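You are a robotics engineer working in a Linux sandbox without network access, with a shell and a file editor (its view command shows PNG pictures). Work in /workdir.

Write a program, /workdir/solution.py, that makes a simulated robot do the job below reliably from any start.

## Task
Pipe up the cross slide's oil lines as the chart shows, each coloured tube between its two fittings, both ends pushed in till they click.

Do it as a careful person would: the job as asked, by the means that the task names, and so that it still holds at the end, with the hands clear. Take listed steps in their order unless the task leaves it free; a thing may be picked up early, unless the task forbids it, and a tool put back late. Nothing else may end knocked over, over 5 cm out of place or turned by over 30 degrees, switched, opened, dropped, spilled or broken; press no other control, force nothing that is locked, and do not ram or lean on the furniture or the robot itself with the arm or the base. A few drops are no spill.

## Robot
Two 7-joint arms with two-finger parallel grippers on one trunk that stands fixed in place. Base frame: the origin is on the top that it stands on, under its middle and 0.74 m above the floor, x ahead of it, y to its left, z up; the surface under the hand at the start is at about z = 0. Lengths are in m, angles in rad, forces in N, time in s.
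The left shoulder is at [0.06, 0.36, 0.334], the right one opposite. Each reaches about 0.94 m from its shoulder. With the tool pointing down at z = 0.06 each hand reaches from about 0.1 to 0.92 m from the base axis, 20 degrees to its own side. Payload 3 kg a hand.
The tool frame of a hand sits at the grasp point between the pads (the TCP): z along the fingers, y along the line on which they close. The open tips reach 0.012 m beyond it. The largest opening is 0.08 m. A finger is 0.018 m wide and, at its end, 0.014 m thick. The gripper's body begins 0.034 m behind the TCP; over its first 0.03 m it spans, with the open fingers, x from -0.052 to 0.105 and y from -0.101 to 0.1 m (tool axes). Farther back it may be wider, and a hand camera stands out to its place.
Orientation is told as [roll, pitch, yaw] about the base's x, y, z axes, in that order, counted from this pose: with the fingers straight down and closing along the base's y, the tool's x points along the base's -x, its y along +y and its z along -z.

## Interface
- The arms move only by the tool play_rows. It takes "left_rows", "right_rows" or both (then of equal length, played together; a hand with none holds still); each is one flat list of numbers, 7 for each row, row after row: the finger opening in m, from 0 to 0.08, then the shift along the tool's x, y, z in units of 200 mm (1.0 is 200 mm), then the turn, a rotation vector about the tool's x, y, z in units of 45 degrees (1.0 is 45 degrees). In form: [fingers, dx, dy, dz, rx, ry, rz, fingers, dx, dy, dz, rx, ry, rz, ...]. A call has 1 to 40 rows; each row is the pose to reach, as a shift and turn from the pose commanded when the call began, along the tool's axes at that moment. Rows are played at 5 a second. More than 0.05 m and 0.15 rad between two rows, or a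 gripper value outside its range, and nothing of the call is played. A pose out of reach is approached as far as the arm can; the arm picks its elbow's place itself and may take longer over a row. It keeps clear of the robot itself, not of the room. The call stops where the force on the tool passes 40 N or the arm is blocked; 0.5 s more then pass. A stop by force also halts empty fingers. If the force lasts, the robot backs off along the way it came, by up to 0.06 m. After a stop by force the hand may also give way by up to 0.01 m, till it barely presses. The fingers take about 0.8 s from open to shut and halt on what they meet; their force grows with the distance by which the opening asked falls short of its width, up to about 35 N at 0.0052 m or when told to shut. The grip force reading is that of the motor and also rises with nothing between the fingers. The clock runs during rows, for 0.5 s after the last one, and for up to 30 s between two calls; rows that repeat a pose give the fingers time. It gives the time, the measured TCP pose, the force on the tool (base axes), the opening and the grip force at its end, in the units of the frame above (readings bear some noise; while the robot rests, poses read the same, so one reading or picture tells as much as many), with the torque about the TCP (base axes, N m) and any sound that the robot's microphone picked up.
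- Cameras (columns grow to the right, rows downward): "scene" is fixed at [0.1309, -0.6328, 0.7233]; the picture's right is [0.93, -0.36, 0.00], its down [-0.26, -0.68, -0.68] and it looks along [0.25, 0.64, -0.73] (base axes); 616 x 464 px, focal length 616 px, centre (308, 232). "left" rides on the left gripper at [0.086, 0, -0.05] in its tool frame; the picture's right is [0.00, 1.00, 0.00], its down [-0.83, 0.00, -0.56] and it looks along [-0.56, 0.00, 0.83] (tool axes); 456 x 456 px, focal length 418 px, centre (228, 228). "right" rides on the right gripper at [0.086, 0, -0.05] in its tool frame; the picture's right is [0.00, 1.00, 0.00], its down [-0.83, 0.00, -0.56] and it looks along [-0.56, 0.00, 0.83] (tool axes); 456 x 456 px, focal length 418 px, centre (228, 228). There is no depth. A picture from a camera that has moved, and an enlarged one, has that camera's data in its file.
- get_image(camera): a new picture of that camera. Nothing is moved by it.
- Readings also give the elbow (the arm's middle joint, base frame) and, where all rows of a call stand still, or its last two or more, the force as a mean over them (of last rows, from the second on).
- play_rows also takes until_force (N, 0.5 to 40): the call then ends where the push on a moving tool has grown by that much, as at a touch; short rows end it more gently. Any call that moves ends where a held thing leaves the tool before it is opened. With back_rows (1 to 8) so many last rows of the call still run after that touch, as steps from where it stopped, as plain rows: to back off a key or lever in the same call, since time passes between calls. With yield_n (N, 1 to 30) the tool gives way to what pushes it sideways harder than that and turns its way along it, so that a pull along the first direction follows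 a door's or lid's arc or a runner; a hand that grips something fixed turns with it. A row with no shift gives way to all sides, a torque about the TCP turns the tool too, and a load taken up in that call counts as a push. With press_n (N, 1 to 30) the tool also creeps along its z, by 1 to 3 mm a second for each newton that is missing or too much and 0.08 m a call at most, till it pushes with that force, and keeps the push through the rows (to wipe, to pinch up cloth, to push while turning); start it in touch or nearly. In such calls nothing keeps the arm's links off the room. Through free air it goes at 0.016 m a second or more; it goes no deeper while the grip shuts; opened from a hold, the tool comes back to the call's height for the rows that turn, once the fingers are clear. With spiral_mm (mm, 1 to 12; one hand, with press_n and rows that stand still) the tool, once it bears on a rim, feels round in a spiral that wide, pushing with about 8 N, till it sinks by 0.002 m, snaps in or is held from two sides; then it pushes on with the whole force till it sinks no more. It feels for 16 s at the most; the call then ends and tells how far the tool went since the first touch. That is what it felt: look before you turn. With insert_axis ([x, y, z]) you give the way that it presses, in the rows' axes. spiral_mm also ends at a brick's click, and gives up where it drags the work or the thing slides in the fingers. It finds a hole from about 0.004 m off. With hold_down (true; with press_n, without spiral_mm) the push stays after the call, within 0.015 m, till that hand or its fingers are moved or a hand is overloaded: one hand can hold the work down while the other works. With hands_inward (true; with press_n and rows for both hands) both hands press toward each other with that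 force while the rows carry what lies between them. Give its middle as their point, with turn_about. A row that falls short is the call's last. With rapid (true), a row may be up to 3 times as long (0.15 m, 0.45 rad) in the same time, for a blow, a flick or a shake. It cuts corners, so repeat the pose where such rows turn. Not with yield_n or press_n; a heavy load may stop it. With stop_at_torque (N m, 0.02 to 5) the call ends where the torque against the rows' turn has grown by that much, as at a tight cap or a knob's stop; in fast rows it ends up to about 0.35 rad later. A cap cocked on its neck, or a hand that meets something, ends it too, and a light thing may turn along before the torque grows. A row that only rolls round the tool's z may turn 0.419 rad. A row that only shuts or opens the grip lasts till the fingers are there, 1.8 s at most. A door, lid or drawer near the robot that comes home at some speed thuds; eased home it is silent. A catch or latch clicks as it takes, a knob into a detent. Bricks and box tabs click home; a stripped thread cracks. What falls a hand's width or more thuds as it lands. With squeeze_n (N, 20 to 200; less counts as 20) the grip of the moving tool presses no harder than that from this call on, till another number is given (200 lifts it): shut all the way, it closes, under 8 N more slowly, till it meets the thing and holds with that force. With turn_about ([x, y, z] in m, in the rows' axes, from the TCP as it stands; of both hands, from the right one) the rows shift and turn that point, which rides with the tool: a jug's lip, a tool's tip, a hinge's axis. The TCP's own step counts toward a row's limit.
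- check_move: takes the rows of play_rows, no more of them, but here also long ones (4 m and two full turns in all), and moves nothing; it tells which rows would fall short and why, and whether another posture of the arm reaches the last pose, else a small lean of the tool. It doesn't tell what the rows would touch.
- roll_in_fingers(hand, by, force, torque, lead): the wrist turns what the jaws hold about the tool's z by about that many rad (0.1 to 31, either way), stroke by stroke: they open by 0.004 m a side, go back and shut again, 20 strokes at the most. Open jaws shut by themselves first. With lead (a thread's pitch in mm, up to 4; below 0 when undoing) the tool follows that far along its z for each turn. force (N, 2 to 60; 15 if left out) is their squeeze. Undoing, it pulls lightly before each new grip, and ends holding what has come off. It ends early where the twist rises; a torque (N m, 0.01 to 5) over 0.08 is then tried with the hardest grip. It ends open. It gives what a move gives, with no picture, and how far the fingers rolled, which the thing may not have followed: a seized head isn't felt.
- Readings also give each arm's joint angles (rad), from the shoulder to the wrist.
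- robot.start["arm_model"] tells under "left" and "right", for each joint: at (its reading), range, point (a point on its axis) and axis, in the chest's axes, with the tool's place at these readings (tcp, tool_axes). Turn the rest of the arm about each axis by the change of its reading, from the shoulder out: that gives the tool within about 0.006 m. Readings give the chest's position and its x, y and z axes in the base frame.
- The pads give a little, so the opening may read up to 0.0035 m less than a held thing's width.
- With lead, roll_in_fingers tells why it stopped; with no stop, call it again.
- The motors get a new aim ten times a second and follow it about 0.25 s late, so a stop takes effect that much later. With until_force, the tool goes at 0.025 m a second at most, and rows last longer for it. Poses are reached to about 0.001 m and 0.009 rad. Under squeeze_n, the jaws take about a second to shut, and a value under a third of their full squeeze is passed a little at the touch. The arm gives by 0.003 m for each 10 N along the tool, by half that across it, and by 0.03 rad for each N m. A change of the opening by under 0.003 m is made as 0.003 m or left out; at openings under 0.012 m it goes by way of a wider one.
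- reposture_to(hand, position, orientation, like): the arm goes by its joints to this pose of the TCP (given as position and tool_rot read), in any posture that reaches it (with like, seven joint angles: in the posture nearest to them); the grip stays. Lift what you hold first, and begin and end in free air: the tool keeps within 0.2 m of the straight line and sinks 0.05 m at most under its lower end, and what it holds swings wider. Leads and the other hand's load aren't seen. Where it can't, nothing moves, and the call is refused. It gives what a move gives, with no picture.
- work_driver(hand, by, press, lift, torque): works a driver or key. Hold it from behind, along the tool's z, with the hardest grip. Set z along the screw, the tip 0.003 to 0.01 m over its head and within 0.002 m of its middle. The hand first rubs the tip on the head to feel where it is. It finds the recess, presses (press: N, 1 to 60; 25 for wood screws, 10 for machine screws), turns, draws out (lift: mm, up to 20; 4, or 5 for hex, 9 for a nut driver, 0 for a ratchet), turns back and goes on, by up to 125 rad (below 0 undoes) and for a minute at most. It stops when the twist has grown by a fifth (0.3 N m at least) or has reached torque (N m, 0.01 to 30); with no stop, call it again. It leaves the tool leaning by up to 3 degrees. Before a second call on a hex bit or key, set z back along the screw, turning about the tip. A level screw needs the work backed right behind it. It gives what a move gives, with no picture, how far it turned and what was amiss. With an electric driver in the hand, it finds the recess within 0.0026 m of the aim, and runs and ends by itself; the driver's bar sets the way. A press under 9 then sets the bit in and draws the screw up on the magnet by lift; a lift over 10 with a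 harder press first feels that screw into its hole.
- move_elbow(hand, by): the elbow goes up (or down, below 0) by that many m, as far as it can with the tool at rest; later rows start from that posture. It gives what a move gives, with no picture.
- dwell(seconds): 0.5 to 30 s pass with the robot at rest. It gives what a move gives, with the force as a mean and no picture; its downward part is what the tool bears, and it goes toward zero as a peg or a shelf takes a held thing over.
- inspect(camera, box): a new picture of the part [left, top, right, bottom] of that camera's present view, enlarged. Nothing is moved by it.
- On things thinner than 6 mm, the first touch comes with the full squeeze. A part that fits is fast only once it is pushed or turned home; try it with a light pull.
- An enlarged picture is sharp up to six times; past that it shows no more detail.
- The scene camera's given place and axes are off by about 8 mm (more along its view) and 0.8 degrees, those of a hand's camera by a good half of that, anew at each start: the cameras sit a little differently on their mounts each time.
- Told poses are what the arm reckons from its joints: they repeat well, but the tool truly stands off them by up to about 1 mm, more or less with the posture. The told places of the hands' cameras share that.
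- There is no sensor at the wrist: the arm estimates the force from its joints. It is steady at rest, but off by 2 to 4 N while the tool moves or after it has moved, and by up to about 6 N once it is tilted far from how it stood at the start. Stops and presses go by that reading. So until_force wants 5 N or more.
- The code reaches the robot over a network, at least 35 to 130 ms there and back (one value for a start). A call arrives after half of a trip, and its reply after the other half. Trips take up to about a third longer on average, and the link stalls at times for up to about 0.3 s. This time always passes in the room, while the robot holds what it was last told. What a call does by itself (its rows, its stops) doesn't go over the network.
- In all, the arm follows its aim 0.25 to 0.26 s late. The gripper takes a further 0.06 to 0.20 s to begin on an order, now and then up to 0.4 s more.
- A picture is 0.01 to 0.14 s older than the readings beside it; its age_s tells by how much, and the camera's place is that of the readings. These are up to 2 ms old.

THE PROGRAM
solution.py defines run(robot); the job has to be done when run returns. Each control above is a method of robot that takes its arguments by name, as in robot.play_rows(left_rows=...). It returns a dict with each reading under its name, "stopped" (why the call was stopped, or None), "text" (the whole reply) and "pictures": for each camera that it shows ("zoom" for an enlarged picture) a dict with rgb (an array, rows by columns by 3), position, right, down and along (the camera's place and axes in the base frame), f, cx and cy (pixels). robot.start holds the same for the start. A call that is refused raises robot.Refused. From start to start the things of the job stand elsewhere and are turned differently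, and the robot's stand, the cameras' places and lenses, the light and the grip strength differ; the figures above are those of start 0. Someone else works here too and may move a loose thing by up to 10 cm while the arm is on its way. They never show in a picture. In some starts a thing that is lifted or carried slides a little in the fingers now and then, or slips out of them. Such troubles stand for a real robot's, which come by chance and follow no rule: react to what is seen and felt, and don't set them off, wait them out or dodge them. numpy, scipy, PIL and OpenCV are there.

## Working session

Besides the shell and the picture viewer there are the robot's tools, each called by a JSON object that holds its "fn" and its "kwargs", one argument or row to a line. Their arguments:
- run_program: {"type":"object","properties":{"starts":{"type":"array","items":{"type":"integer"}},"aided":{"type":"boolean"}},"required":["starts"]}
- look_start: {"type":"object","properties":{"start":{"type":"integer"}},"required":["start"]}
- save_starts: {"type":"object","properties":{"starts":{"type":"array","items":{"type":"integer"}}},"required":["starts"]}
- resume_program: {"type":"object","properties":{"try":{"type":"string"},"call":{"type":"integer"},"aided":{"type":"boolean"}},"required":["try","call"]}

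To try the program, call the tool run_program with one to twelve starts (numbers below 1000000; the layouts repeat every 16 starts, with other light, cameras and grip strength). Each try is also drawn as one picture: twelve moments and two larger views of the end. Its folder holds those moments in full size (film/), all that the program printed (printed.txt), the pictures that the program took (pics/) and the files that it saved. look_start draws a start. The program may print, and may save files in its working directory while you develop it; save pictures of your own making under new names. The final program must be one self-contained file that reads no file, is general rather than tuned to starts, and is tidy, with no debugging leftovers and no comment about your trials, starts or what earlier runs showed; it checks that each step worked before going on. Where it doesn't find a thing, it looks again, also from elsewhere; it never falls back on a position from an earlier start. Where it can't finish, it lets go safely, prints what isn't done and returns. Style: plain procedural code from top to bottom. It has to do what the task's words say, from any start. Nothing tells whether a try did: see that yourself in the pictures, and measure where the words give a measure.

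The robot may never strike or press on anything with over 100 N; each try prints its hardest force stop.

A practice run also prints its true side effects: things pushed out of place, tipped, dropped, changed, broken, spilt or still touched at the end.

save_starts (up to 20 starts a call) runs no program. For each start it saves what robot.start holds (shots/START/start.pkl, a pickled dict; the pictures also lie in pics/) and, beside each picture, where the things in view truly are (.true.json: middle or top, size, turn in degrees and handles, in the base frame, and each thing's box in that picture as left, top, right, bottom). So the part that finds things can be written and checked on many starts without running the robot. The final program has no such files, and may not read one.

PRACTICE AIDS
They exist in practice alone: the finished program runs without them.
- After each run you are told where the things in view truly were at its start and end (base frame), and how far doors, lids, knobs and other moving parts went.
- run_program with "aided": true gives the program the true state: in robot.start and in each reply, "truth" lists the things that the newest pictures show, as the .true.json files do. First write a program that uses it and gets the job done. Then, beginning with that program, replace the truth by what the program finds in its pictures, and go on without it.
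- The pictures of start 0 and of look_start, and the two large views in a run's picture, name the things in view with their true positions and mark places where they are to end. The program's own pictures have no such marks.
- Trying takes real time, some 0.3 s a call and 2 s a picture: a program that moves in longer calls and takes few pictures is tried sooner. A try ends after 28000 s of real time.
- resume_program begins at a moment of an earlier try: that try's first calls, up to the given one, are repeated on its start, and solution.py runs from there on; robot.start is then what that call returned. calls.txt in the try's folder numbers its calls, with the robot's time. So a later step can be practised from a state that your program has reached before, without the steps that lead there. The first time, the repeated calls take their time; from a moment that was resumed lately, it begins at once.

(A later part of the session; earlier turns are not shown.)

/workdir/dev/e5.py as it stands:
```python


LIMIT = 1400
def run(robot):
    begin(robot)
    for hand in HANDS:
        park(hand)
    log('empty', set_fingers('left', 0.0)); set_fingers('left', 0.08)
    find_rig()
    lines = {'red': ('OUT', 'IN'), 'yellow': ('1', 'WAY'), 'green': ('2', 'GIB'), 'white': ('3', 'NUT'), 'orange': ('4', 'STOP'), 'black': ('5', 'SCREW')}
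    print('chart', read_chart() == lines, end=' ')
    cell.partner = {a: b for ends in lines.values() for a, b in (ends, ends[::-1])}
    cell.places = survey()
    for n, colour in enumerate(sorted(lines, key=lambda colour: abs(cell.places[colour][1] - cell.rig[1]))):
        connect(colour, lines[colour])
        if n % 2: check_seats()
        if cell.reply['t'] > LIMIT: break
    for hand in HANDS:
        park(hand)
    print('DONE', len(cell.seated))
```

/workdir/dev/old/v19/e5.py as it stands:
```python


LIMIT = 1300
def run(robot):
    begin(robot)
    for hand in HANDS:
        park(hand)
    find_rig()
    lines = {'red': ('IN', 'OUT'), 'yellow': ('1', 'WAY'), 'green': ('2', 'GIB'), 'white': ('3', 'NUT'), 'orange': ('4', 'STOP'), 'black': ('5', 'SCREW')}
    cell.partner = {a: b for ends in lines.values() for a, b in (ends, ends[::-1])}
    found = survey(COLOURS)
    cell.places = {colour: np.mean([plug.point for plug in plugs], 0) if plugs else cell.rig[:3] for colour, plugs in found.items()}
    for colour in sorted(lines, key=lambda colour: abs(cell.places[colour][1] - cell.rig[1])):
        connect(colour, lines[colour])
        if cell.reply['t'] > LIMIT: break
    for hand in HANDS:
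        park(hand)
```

```bash
cd /workdir/dev; ls; wc -l src.py part2.py chart.py part3.py e5.py; cat src.py
```

```text
build.sh
chart.py
data.py
e1.py
e2.py
e3.py
e4.py
e5.py
e6.py
ed.py
geo.py
kin.py
ld.py
lg.sh
lib0.py
m.png
mont.py
o0.png
o1.png
old
part2.py
part3.py
s2.py
scenes0.png
scenes1.png
scenes2.png
scenes3.png
src.py
t1.py
t10.py
t11.py
t12.py
t13.py
t2.py
t3.py
t4.py
t5.py
t6.py
t7.py
t8.py
t9.py
v.py
v2.py
v3.py
  351 src.py
  132 part2.py
   93 chart.py
  453 part3.py
   20 e5.py
 1049 total
"""Pipe up the cross slide's oil lines as the chart shows."""
from collections import namedtuple
from itertools import product
from types import SimpleNamespace

import cv2
import numpy as np
from scipy import ndimage
from scipy.optimize import least_squares, linear_sum_assignment
from scipy.spatial import cKDTree
from scipy.spatial.transform import Rotation
import pickle, time  #DBG
def log(*a):  #DBG
    with open('log.txt', 'a') as f:  #DBG
        print(f'[{cell.calls} {cell.reply.get("t", 0):.0f}]', *[np.round(x, 4).tolist() if isinstance(x, (np.ndarray, float, np.floating)) else x for x in a], file=f)  #DBG
def keep(tag, **data):  #DBG
    with open('data.pkl', 'ab') as f:  #DBG
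        pickle.dump(dict(data, tag=tag, call=cell.calls), f)  #DBG
def snap(tag):  #DBG
    r = cell.robot.get_image(camera='scene'); cell.calls += 1; log('scene', tag, [t['centre'] for t in r.get('truth', []) if t['name'] == cell.colour + ' tube end'], cell.pose[cell.busy or 'left'][:4])  #DBG
def small(p):  #DBG
    return dict(p, rgb=p['rgb'].astype(np.uint8))  #DBG

HANDS = ('left', 'right')
SIDE = {'left': 1, 'right': -1}
OTHER = {'left': 'right', 'right': 'left'}

# The hand: its camera in the tool frame, and the tilt at which that looks straight down.
FINGERS_DOWN = np.diag([-1.0, 1.0, -1.0])
CAMERA_PLACE = np.array([0.086, 0.0, -0.05])
CAMERA_AHEAD = np.array([-0.5634, 0.0, 0.8262])
PLUMB = np.arcsin(0.5634)
PARKED_JOINTS = [-0.19, -0.12, -0.24, 2.06, -0.26, 1.76, -0.39]

# The tops of the fittings, from the foot of the manifold's middle.
FITTINGS = {
    'OUT': (0.108, 0.135, 0.040),
    'GIB': (0.112, 0.029, 0.048), 'NUT': (0.112, -0.055, 0.048), 'STOP': (0.112, -0.139, 0.048),
    'WAY': (0.175, -0.013, 0.048), 'SCREW': (0.175, -0.097, 0.048),
    'IN': (0.0, 0.10, 0.034), '1': (0.0, 0.06, 0.034), '2': (0.0, 0.02, 0.034),
    '3': (0.0, -0.02, 0.034), '4': (0.0, -0.06, 0.034), '5': (0.0, -0.10, 0.034),
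}

cell = SimpleNamespace()


# ---------------------------------------------------------------- moving
# A pose is [x, y, z, yaw, tilt, roll]. The tilt is about the line on which the fingers close;
# the roll takes that line out of the level.

def axes_of(pose):
    return Rotation.from_euler('ZXY', pose[[3, 5, 4]]).as_matrix() @ FINGERS_DOWN


def pose_at(point, yaw=0.0, tilt=0.0, offset=(0, 0, 0), roll=0.0):
    """The pose that brings the place `offset` of the tool frame to `point`."""
    pose = np.array([*point, yaw, tilt, roll])
    pose[:3] -= axes_of(pose) @ offset
    return pose


def raised(pose, by):
    return pose + [0, 0, by, 0, 0, 0]


def wrap(angle, about=0.0):
    return about + (angle - about + np.pi) % (2 * np.pi) - np.pi


def note(reply):
    """Take the readings of a reply over."""
    cell.reply = reply
    for hand in HANDS:
        turn = Rotation.from_euler('xyz', reply[hand + '_tool_rot'])
        yaw, roll, tilt = turn.as_euler('ZXY')
        cell.pose[hand] = np.array([*reply[hand + '_position'], wrap(yaw, cell.pose[hand][3]), tilt, roll])
    if 'heard: pop' in reply.get('text', ''):
        cell.popped = True


def rows_for(hand, poses):
    here, axes = cell.pose[hand], axes_of(cell.pose[hand])
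    rows = []
    for pose in poses:
        turn = Rotation.from_matrix(axes.T @ axes_of(pose)).as_rotvec()
        rows += [cell.opening[hand], *((pose[:3] - here[:3]) @ axes / 0.2), *(turn / (np.pi / 4))]
    return {hand + '_rows': [float(value) for value in rows]}


def path_through(poses, speed):
    """Steps along a chain of poses that start and end gently."""
    poses = np.array(poses)
    legs = np.diff(poses, axis=0)
    steps = np.maximum(np.linalg.norm(legs[:, :3], axis=1) / (speed / 5), np.linalg.norm(legs[:, 3:], axis=1) / 0.13)
    marks = np.r_[0, np.cumsum(steps + 1e-6)]
    count = int(np.ceil(marks[-1])) + 2
    pace = np.minimum(np.minimum(np.arange(1, count + 1), np.arange(count, 0, -1)), 3)
    done = np.cumsum(pace) / pace.sum() * marks[-1]
    return list(np.transpose([np.interp(done, marks, column) for column in poses.T]))


def distance_to(hand, pose):
    """How far a hand is from a pose; a turn counts as the way of a point 0.1 m out."""
    gap = cell.pose[hand] - pose
    return np.linalg.norm(np.r_[gap[:3], 0.1 * wrap(gap[3:])])


def move(hand, *poses, speed=0.22, **stops):
    """Move a hand through the poses; tell whether it arrived."""
    path = path_through([cell.pose[hand], *poses], speed)
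    for first in range(0, len(path), 40):
        part = path[first:first + 40]
        note(cell.robot.play_rows(**rows_for(hand, part), **stops))
        cell.calls += 1  #DBG
        cell.pose[hand][3] = wrap(cell.pose[hand][3], min(part, key=lambda pose: distance_to(hand, pose))[3])
        if cell.reply['stopped'] or distance_to(hand, part[-1]) > 0.01:
            break
    miss = cell.pose[hand] - poses[-1]  #DBG
    log(hand, 'to', poses[-1][:5], 'miss', np.round(miss * 1000).astype(int).tolist(), 'q', np.round(cell.reply[hand + '_joint angles'], 2), 'F', np.round(cell.reply[hand + '_ft_force'], 1), 'w', cell.reply[hand + '_gripper_width'], (cell.reply['stopped'] or '')[:90], [l for l in cell.reply['text'].split('\n') if not l.startswith(('left_', 'right_', 'chest', 't:', 'truth', 'stopped')) and 'joints allow' not in l] or '')  #DBG
    return not cell.reply['stopped'] and distance_to(hand, poses[-1]) < 0.01


def set_fingers(hand, opening):
    """Open or shut the fingers; give the width that they end at."""
    cell.opening[hand] = opening
    note(cell.robot.play_rows(**{hand + '_rows': [opening, 0, 0, 0, 0, 0, 0] * 3}))
    cell.calls += 1  #DBG
    log(hand, 'fingers', opening, width(hand), cell.reply[hand + '_gripper_force'], cell.reply[hand + '_ft_force'])  #DBG
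    return width(hand)


def width(hand):
    return cell.reply[hand + '_gripper_width']


def shoulder(hand):
    return np.array([0.06, 0.36 * SIDE[hand], 0.334])


def wrist_middle(hand, point):
    """The yaw at which the last joint is in the middle of its range."""
    away = point[:3] - shoulder(hand)
    return np.arctan2(away[1], away[0]) - SIDE[hand] * np.pi / 4


def wrist_yaw(hand, point, yaw):
    return wrap(yaw, wrist_middle(hand, point))


def stretch(hand, pose):
    """The distance from the shoulder to the wrist."""
    along = axes_of(pose)[:, 2]
    back = shoulder(hand) - pose[:3] + 0.21 * along
    return np.hypot(back @ along, np.linalg.norm(np.cross(back, along)) - 0.088)


def from_other_arm(hand, pose):
    """The level way from the other arm's shoulder to the wrist."""
    return (pose[:3] - 0.21 * axes_of(pose)[:, 2] - shoulder(OTHER[hand]))[:2]


def reach_margin(hand, pose):
    """How far a pose lies inside what the arm reaches in its usual posture."""
    span, twist = stretch(hand, pose), abs(pose[3] - wrist_middle(hand, pose))
    return min(span - 0.205, 0.70 - span, 0.1 * (2.65 - twist), np.linalg.norm(from_other_arm(hand, pose)) - 0.25)


def eased(hand, pose):
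    """The pose, shifted on its level as far as is needed to reach it with ease."""
    pose = pose.copy()
    for _ in range(60):
        span, away = stretch(hand, pose), from_other_arm(hand, pose)
        if not 0.225 < span < 0.68:
            away = (pose[:2] - shoulder(hand)[:2]) * np.sign(0.45 - span)
        elif np.linalg.norm(away) > 0.27:
            break
        pose[:2] += 0.004 * away / np.linalg.norm(away)
    return pose


def way_through(hand, poses):
    """The way along a chain of poses, bent where it would be out of reach."""
    chain, way = [cell.pose[hand], *poses], []
    for start, end in zip(chain, chain[1:]):
        count = 2 + int(np.linalg.norm((end - start) * [10, 10, 10, 2, 2, 2]))
        way += [eased(hand, start + (end - start) * step / count) for step in range(1, count + 1)]
    return way[:-1] + [poses[-1]]


def travel(hand, *poses, speed=0.22):
    return move(hand, *way_through(hand, poses), speed=speed)


def reachable(hand, poses):
    text = cell.robot.check_move(**rows_for(hand, poses[-40:]))['text']
    cell.calls += 1  #DBG
    if 'fall short' in text: log('UNREACHABLE', len(poses), text[:200])  #DBG
    return 'fall short' not in text


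def fly(hand, pose):
    """Take an empty hand to a pose over the top of everything, once the other is out of its way."""
    if cell.busy == OTHER[hand]:
        park(OTHER[hand])
    cell.busy = hand
    here = cell.pose[hand]
    return travel(hand, *(raised(end, max(0.27 - end[2], 0.0)) for end in (here, pose)), pose)


def park(hand):
    here, home = cell.pose[hand], pose_at((0.40, 0.58 * SIDE[hand], 0.38), 0, PLUMB)
    cell.opening[hand] = 0.08 if here[2] > 0.2 else cell.opening[hand]
    arrived = travel(hand, raised(here, max(0.33 - here[2], 0.0)), home)
    if not arrived or np.abs(np.subtract(cell.reply[hand + '_joint angles'], PARKED_JOINTS)).max() > 0.6:
        note(cell.robot.reposture_to(hand=hand, position=home[:3].tolist(), orientation=[0.0, PLUMB, 0.0], like=PARKED_JOINTS))
        cell.calls += 1  #DBG
        cell.pose[hand][3] = wrap(cell.pose[hand][3])
        log(hand, 'repostured', np.round(cell.reply[hand + '_joint angles'], 2), cell.pose[hand], cell.reply['stopped'])  #DBG
    cell.opening[hand] = 0.08
    if cell.busy == hand:
        cell.busy = None


# ---------------------------------------------------------------- pictures

def view_pose(target, distance, yaw=0.0, tilt=PLUMB):
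    return pose_at(target, yaw, tilt, CAMERA_PLACE + distance * CAMERA_AHEAD)


def remounted(picture, error):
    axes = picture['axes']
    return dict(picture, eye=picture['eye'] + axes @ error[:3], axes=axes @ Rotation.from_rotvec(error[3:]).as_matrix())


def shoot(hand, box=None):
    """A picture from a hand's camera, or an enlarged part of it, with the camera's true place."""
    if box is None:
        raw = cell.robot.get_image(camera=hand)['pictures'][hand]
    else:
        raw = cell.robot.inspect(camera=hand, box=box)['pictures']['zoom']
    cell.calls += 1  #DBG
    picture = dict(rgb=np.asarray(raw['rgb'], np.float32), eye=np.array(raw['position']), f=raw['f'], hand=hand,
                   axes=np.c_[raw['right'], raw['down'], raw['along']], middle=np.array([raw['cx'], raw['cy']]))
    return remounted(picture, cell.mount[hand])


def project(picture, points):
    seen = (points - picture['eye']) @ picture['axes']
    return picture['middle'] + picture['f'] * seen[..., :2] / seen[..., 2:]


def on_level(picture, pixels, z):
    """Where the rays through these pixels meet the height z."""
    rays = np.c_[(pixels - picture['middle']) / picture['f'], np.ones(len(pixels))] @ picture['axes'].T
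    return picture['eye'] + rays * (z - picture['eye'][2]) / rays[:, 2:]


def colours_at(picture, points):
    pixels = (project(picture, points) - 0.5).astype(np.float32)
    return cv2.remap(picture['rgb'], pixels, None, cv2.INTER_LINEAR, borderMode=cv2.BORDER_REPLICATE)


def level_grid(centre, half, step, z):
    span = np.arange(-half, half + step / 2, step)
    return np.stack(np.broadcast_arrays(centre[0] + span[:, None], centre[1] + span, z), -1)


def ramp(value, zero, one):
    return np.clip((value - zero) / (one - zero), 0, 1).astype(np.float32)


# ---------------------------------------------------------------- the rig

def placed(points, rig):
    """Points of the rig in the base frame; rig is [x, y, z, yaw]."""
    return Rotation.from_rotvec([0, 0, rig[3]]).apply(points) + rig[:3]


def bores_in(picture):
    """The pixels at the middles of holes in brass."""
    rgb = cv2.GaussianBlur(picture['rgb'], (0, 0), 0.6)
    rgb *= np.median(rgb.mean(2)) / np.median(rgb.reshape(-1, 3), 0)
    yellow = rgb[..., :2].min(2) - rgb[..., 2]
    brass = (yellow > 0.25 * (rgb[..., 0] + 10)) & (yellow > 18) & (rgb[..., 1] > 0.55 * rgb[..., 0])
    holes, count = ndimage.label(ndimage.binary_fill_holes(brass) & ~brass)
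    sizes = np.bincount(holes.ravel())
    labels = [label for label in range(1, count + 1) if 10 <= sizes[label] <= 900]
    return np.reshape(ndimage.center_of_mass(holes, holes, labels), (-1, 2))[:, ::-1] + 0.5


def match_rig(picture, bores, yaws):
    """The place of the rig that explains most of the bores, and pairs of fitting and pixel."""
    model = np.array(list(FITTINGS.values()))
    spots = np.array([on_level(picture, bores, z)[:, :2] for z in model[:, 2]])
    best = (0.0, None, [])
    for yaw in yaws:
        origins = spots - placed(model, [0, 0, 0, yaw])[:, None, :2]
        for origin in origins.reshape(-1, 2):
            gaps = np.linalg.norm(origins - origin, axis=2)
            score = ramp(gaps.min(1), 0.01, 0).sum()
            if score > best[0]:
                pairs = [(model[i], bores[gaps[i].argmin()]) for i in np.flatnonzero(gaps.min(1) < 0.007)]
                best = (score, np.array([*origin, 0, yaw]), pairs)
    return best[1:]


def find_rig():
    """Find the rig, and from its bores how each camera truly sits on its hand."""
    rig = None
    for hand, x, y in (('left', 0.38, 0.08), ('right', 0.38, -0.12), ('left', 0.46, 0.28), ('right', 0.28, 0.0)):
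        fly(hand, view_pose((x, y, 0), 0.50))
        picture = shoot(hand)
        guess, pairs = match_rig(picture, bores_in(picture), np.radians(np.arange(-30, 31, 2)))
        if len(pairs) >= 7:
            rig = guess
            break
    if rig is None:
        return False
    views = []
    for hand in HANDS:
        for distance, yaw, tilt in ((0.38, 0.0, PLUMB), (0.36, 0.9, 0.45), (0.27, 0.0, 0.1), (0.36, -0.9, 0.45)):
            fly(hand, view_pose(placed((0.07, 0, 0.04), rig), distance, yaw * SIDE[hand], tilt))
            picture = shoot(hand)
            guess, pairs = match_rig(picture, bores_in(picture), rig[3] + np.radians([-2, -1, 0, 1, 2]))
            if len(pairs) >= 4 and np.linalg.norm(guess[:2] - rig[:2]) < 0.03:
                views.append((picture, *map(np.array, zip(*pairs))))

    def misfit(unknown):
        errors = dict(zip(HANDS, unknown[4:].reshape(2, 6)))
        gaps = [project(remounted(picture, errors[picture['hand']]), placed(tops, unknown[:4])) - pixels
                for picture, tops, pixels in views]
        return np.r_[np.concatenate(gaps).ravel(), unknown[2] / 0.0002, unknown[4:] / np.tile([0.004] * 3 + [0.008] * 3, 2)]

    if any(sum(view[0]['hand'] == hand for view in views) < 2 for hand in HANDS):
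        return False
    fit = least_squares(misfit, np.r_[rig, np.zeros(12)], loss='soft_l1', x_scale=0.001)
    cell.rig, cell.mount = fit.x[:4], dict(zip(HANDS, fit.x[4:].reshape(2, 6)))
    log('rig', cell.rig, 'mount', np.round(fit.x[4:] * 1000, 1), [len(v[1]) for v in views], 'rms', float(np.sqrt(np.mean(fit.fun[:-13] ** 2))))  #DBG
    keep('rig', rig=cell.rig, mount=cell.mount, views=[(dict(v[0], rgb=v[0]['rgb'].astype(np.uint8)), *v[1:]) for v in views])  #DBG
    return True


def begin(robot):
    cell.robot = robot
    cell.calls = 0  #DBG
    cell.pose = {hand: np.zeros(6) for hand in HANDS}
    cell.opening = {hand: 0.08 for hand in HANDS}
    cell.mount = {hand: np.zeros(6) for hand in HANDS}
    cell.busy, cell.popped, cell.seated, cell.failures = None, False, {}, []
    cell.clutter = np.zeros((1, 3))
    note(robot.start)
```

```bash
cd /workdir/dev; cat part2.py; cat e5.py; cat build.sh lg.sh
```

```text
# ---------------------------------------------------------------- room for the hand

# The hand as boxes in its tool frame: x from and to, half of y, z from and to.
HAND_BOXES = (
    (-0.009, 0.009, 0.027, -0.015, 0.010), (-0.010, 0.010, 0.040, -0.036, -0.015),
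    (-0.021, 0.021, 0.102, -0.065, -0.036), (-0.031, 0.031, 0.102, -0.125, -0.065),
    (-0.052, -0.020, 0.020, -0.083, -0.048), (0.075, 0.109, 0.013, -0.084, -0.051),
    (0.030, 0.088, 0.008, -0.100, -0.072), (-0.050, 0.050, 0.050, -0.200, -0.113),
    (-0.090, 0.090, 0.090, -0.260, -0.180),
)
HAND_POINTS = np.concatenate([
    np.stack(np.meshgrid(*(np.linspace(a, b, int((b - a) / 0.01) + 2) for a, b in ((x0, x1), (-y, y), (z0, z1)))), -1).reshape(-1, 3)
    for x0, x1, y, z0, z1 in HAND_BOXES])

# Upright solids: middle x and y, half sizes in x and y, a radius round that, and the top.
RIG_SOLIDS = (
    (-0.007, 0.0, 0.019, 0.122, 0.0, 0.026), (0.0, 0.0, 0.012, 0.146, 0.0, 0.008),
    (0.145, -0.055, 0.058, 0.118, 0.0, 0.042), (0.155, -0.180, 0.012, 0.012, 0.0, 0.033),
    (0.136, 0.134, 0.054, 0.034, 0.0, 0.032), (0.156, 0.135, 0.0, 0.0, 0.030, 0.094),
    (0.156, 0.135, 0.0, 0.0, 0.013, 0.123), (0.15, 0.80, 0.25, 0.20, 0.0, 0.05),
)
ROBOT_SOLIDS = ((0.0, 0.0, 0.0, 0.0, 0.06, 0.6), (0.06, 0.36, 0.0, 0.0, 0.075, 0.4), (0.06, -0.36, 0.0, 0.0, 0.075, 0.4))
CHART_LEAN = np.radians(35)


def solid_distance(points, solids):
    nearest = np.full(len(points), np.inf)
    for x, y, half_x, half_y, radius, top in solids:
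        beyond = np.abs(points[:, :2] - (x, y)) - (half_x, half_y)
        sideways = np.linalg.norm(np.maximum(beyond, 0), axis=1) + np.minimum(beyond.max(1), 0) - radius
        nearest = np.minimum(nearest, np.maximum(sideways, points[:, 2] - top))
    return nearest


def in_rig_frame(points):
    return Rotation.from_rotvec([0, 0, -cell.rig[3]]).apply(points - cell.rig[:3])


def clearance(points, but=None):
    """How far the points stay from the rig, its plugs, the chart and the robot's stand."""
    local = in_rig_frame(points)
    fittings = [(x, y, 0, 0, 0.009, z + 0.03 * (name in cell.seated)) for name, (x, y, z) in FITTINGS.items() if name != but]
    to_chart = (0.205 - local[:, 0]) * np.cos(CHART_LEAN) + local[:, 2] * np.sin(CHART_LEAN)
    to_chart = np.maximum.reduce([to_chart, local[:, 2] - 0.27, np.abs(local[:, 1] + 0.04) - 0.28])
    return min(solid_distance(local, [*RIG_SOLIDS, *fittings]).min(), solid_distance(points, ROBOT_SOLIDS).min(), to_chart.min())


def hand_clearance(pose, but=None):
    return clearance(HAND_POINTS @ axes_of(pose).T + pose[:3], but)


# ---------------------------------------------------------------- finding plugs
# A plug is a steel stem, a coloured hexagon and a brass cone. Its point is the middle of the
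# hexagon, its yaw that of a hand whose camera stands over the stem.

COLOURS = ('red', 'yellow', 'green', 'white', 'orange', 'black')
HUES = {'red': (-20, 11), 'orange': (14, 33), 'yellow': (37, 62), 'green': (95, 165), 'brass': (30, 62)}
AXIS_HEIGHT = 0.006


def ahead(yaw):
    return np.array([-np.cos(yaw), -np.sin(yaw), 0.0])


def tints(rgb, grey):
    """How much each pixel looks like each material, next to the grey of the bench."""
    rgb = (rgb / grey).astype(np.float32)
    hue, saturation, value = cv2.split(cv2.cvtColor(rgb, cv2.COLOR_RGB2HSV))
    hue = (hue + 60) % 360 - 60
    light, chroma = rgb.mean(2), saturation * value
    vivid, plain = ramp(saturation, 0.15, 0.5) * ramp(chroma, 0.1, 0.5), ramp(saturation, 0.45, 0.25)
    maps = {name: vivid * ramp(hue, low - 3, low + 1) * ramp(hue, high + 3, high - 1) for name, (low, high) in HUES.items()}
    maps['white'] = plain * ramp(light, 1.1, 1.8)
    maps['black'] = ramp(chroma, 0.45, 0.2) * -2.2 * np.log(np.clip(light, 0.45, 1.6))
    maps['steel'] = plain * ramp(light, 0.9, 1.8)
    return maps


def contrast(tint, inner, outer):
    return np.clip(cv2.filter2D(tint, -1, inner / inner.sum() - outer / outer.sum()), 0, 1)


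def plug_score(maps, colour, along, side, soft):
    """At each pixel, how well both flanks of the hexagon, the cone and the stem stand out."""
    def stands_out(material, middle, half, radius, inner_part, outer_part):
        outside = np.maximum(np.abs(along - middle) - half, np.abs(side) - radius)
        inner = ramp(outside, soft, -soft)
        return contrast(maps[material], inner * inner_part, (ramp(outside, 3 + soft, 3 - soft) - inner) * outer_part)

    flanks = [stands_out(colour, 0, 11, 6.7, ramp(sign * side, 2.5, 3.5), ramp(sign * side, 2.5, 3.5)) for sign in (1, -1)]
    free = ramp(np.abs(along), 11, 12)
    cone = stands_out('brass', -15, 4, 7.75 + along / 4, 1, free * (ramp(np.abs(side), 2, 3) if colour == 'yellow' else 1))
    stem = stands_out('steel', 15.7, 4.7, 2.5, 1, free)
    return (flanks[0] * flanks[1] * np.minimum(*flanks) * cone * (0.12 + 0.88 * stem)) ** 0.2


def tube_score(maps, colour, along, side, soft):
    """At each pixel, how well a straight stretch of tube stands out from both its sides."""
    halves = [ramp(np.abs(along - middle), 9 + soft, 9 - soft) for middle in (-9, 9)]
    core, flanks = ramp(np.abs(side), 1.8 + soft, 1.8 - soft), [ramp(np.abs(side - middle), 2, 1) for middle in (-5.5, 5.5)]
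    return np.sqrt(np.min([contrast(maps[colour], half * core, half * flank) for half in halves for flank in flanks], 0))


def finds_in(picture, colour, score, centre, half, step, yaws):
    """The plugs, or stretches of tube, of a colour that lie on the bench round a place, the best first."""
    grid = level_grid(centre, half, step, AXIS_HEIGHT)
    rgb, pixels = colours_at(picture, grid), project(picture, grid)
    shown = ((pixels > 0) & (pixels < picture['rgb'].shape[0])).all(-1)
    if not shown.any():
        return []
    rgb[~shown] = grey = np.median(rgb[shown], 0)
    maps = tints(rgb, grey)
    things = np.max([maps[name] for name in COLOURS], 0)
    stencil = level_grid((0, 0), round(0.026 / step) * step, step, 0.0) * 1000
    scores = np.array([score(maps, colour, stencil @ ahead(yaw), stencil @ ahead(yaw + np.pi / 2), 500 * step) for yaw in yaws])
    best = scores.max(0) * ndimage.minimum_filter(shown, int(0.024 / step), mode='constant')
    finds = []
    for i, j in np.argwhere((best == ndimage.maximum_filter(best, int(0.025 / step))) & (best > 0.33)):
        point, yaw = grid[i, j], yaws[scores[:, i, j].argmax()]
        along, side = (grid - point) @ ahead(yaw), (grid - point) @ ahead(yaw + np.pi / 2)
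        beside = (np.abs(along - 0.002) < 0.02) & (np.abs(np.abs(side) - 0.019) < 0.01)
        finds.append(SimpleNamespace(colour=colour, point=point, yaw=yaw, is_plug=score is plug_score,
                                     score=float(best[i, j]), clutter=float(things[beside].mean())))
    return sorted(finds, key=lambda find: -find.score)


def in_plain_view(picture, point):
    """Whether no part of the rig stands at this point or before it."""
    sight = (picture['eye'] - point) / (picture['eye'][2] - point[2])
    return clearance(point + np.arange(0, 0.13, 0.005)[:, None] * sight) > 0.002


LIMIT = 1400
def run(robot):
    begin(robot)
    for hand in HANDS:
        park(hand)
    log('empty', set_fingers('left', 0.0)); set_fingers('left', 0.08)
    find_rig()
    lines = {'red': ('OUT', 'IN'), 'yellow': ('1', 'WAY'), 'green': ('2', 'GIB'), 'white': ('3', 'NUT'), 'orange': ('4', 'STOP'), 'black': ('5', 'SCREW')}
    print('chart', read_chart() == lines, end=' ')
    cell.partner = {a: b for ends in lines.values() for a, b in (ends, ends[::-1])}
    cell.places = survey()
    for n, colour in enumerate(sorted(lines, key=lambda colour: abs(cell.places[colour][1] - cell.rig[1]))):
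        connect(colour, lines[colour])
        if n % 2: check_seats()
        if cell.reply['t'] > LIMIT: break
    for hand in HANDS:
        park(hand)
    print('DONE', len(cell.seated))
#!/bin/bash
cd /workdir/dev; cat src.py part2.py chart.py part3.py ${1:-e5.py} > ../solution.py; cp ../solution.py s2.py; python -c "import s2"
#!/bin/bash
# compact log view: drops uneventful moves unless a third argument is given
python3 - "$@" <<'P'
import sys,re
w=int(sys.argv[2]) if len(sys.argv)>2 else 200
for l in open(sys.argv[1]+'/log.txt'):
    m=re.search(r' miss (\[[^\]]*\])',l)
    if m and len(sys.argv)<4:
        e=eval(m.group(1));F=eval(re.search(r' F (\[[^\]]*\])',l).group(1))
        if max(map(abs,e[:3]))<6 and max(map(abs,e[3:]))<50 and 'heard' not in l and 'stopped' not in l and max(map(abs,F))<8: continue
    if ' scene ' in l and len(sys.argv)<4: continue
    l=re.sub(r'(\.[0-9]{3})[0-9]+',r'\1',l.strip()).replace(', ',',').replace('0.','.').replace('np.float64','').replace('the force on the tool changed by as much as until_force','UF')
    print(l[:w])
P
```

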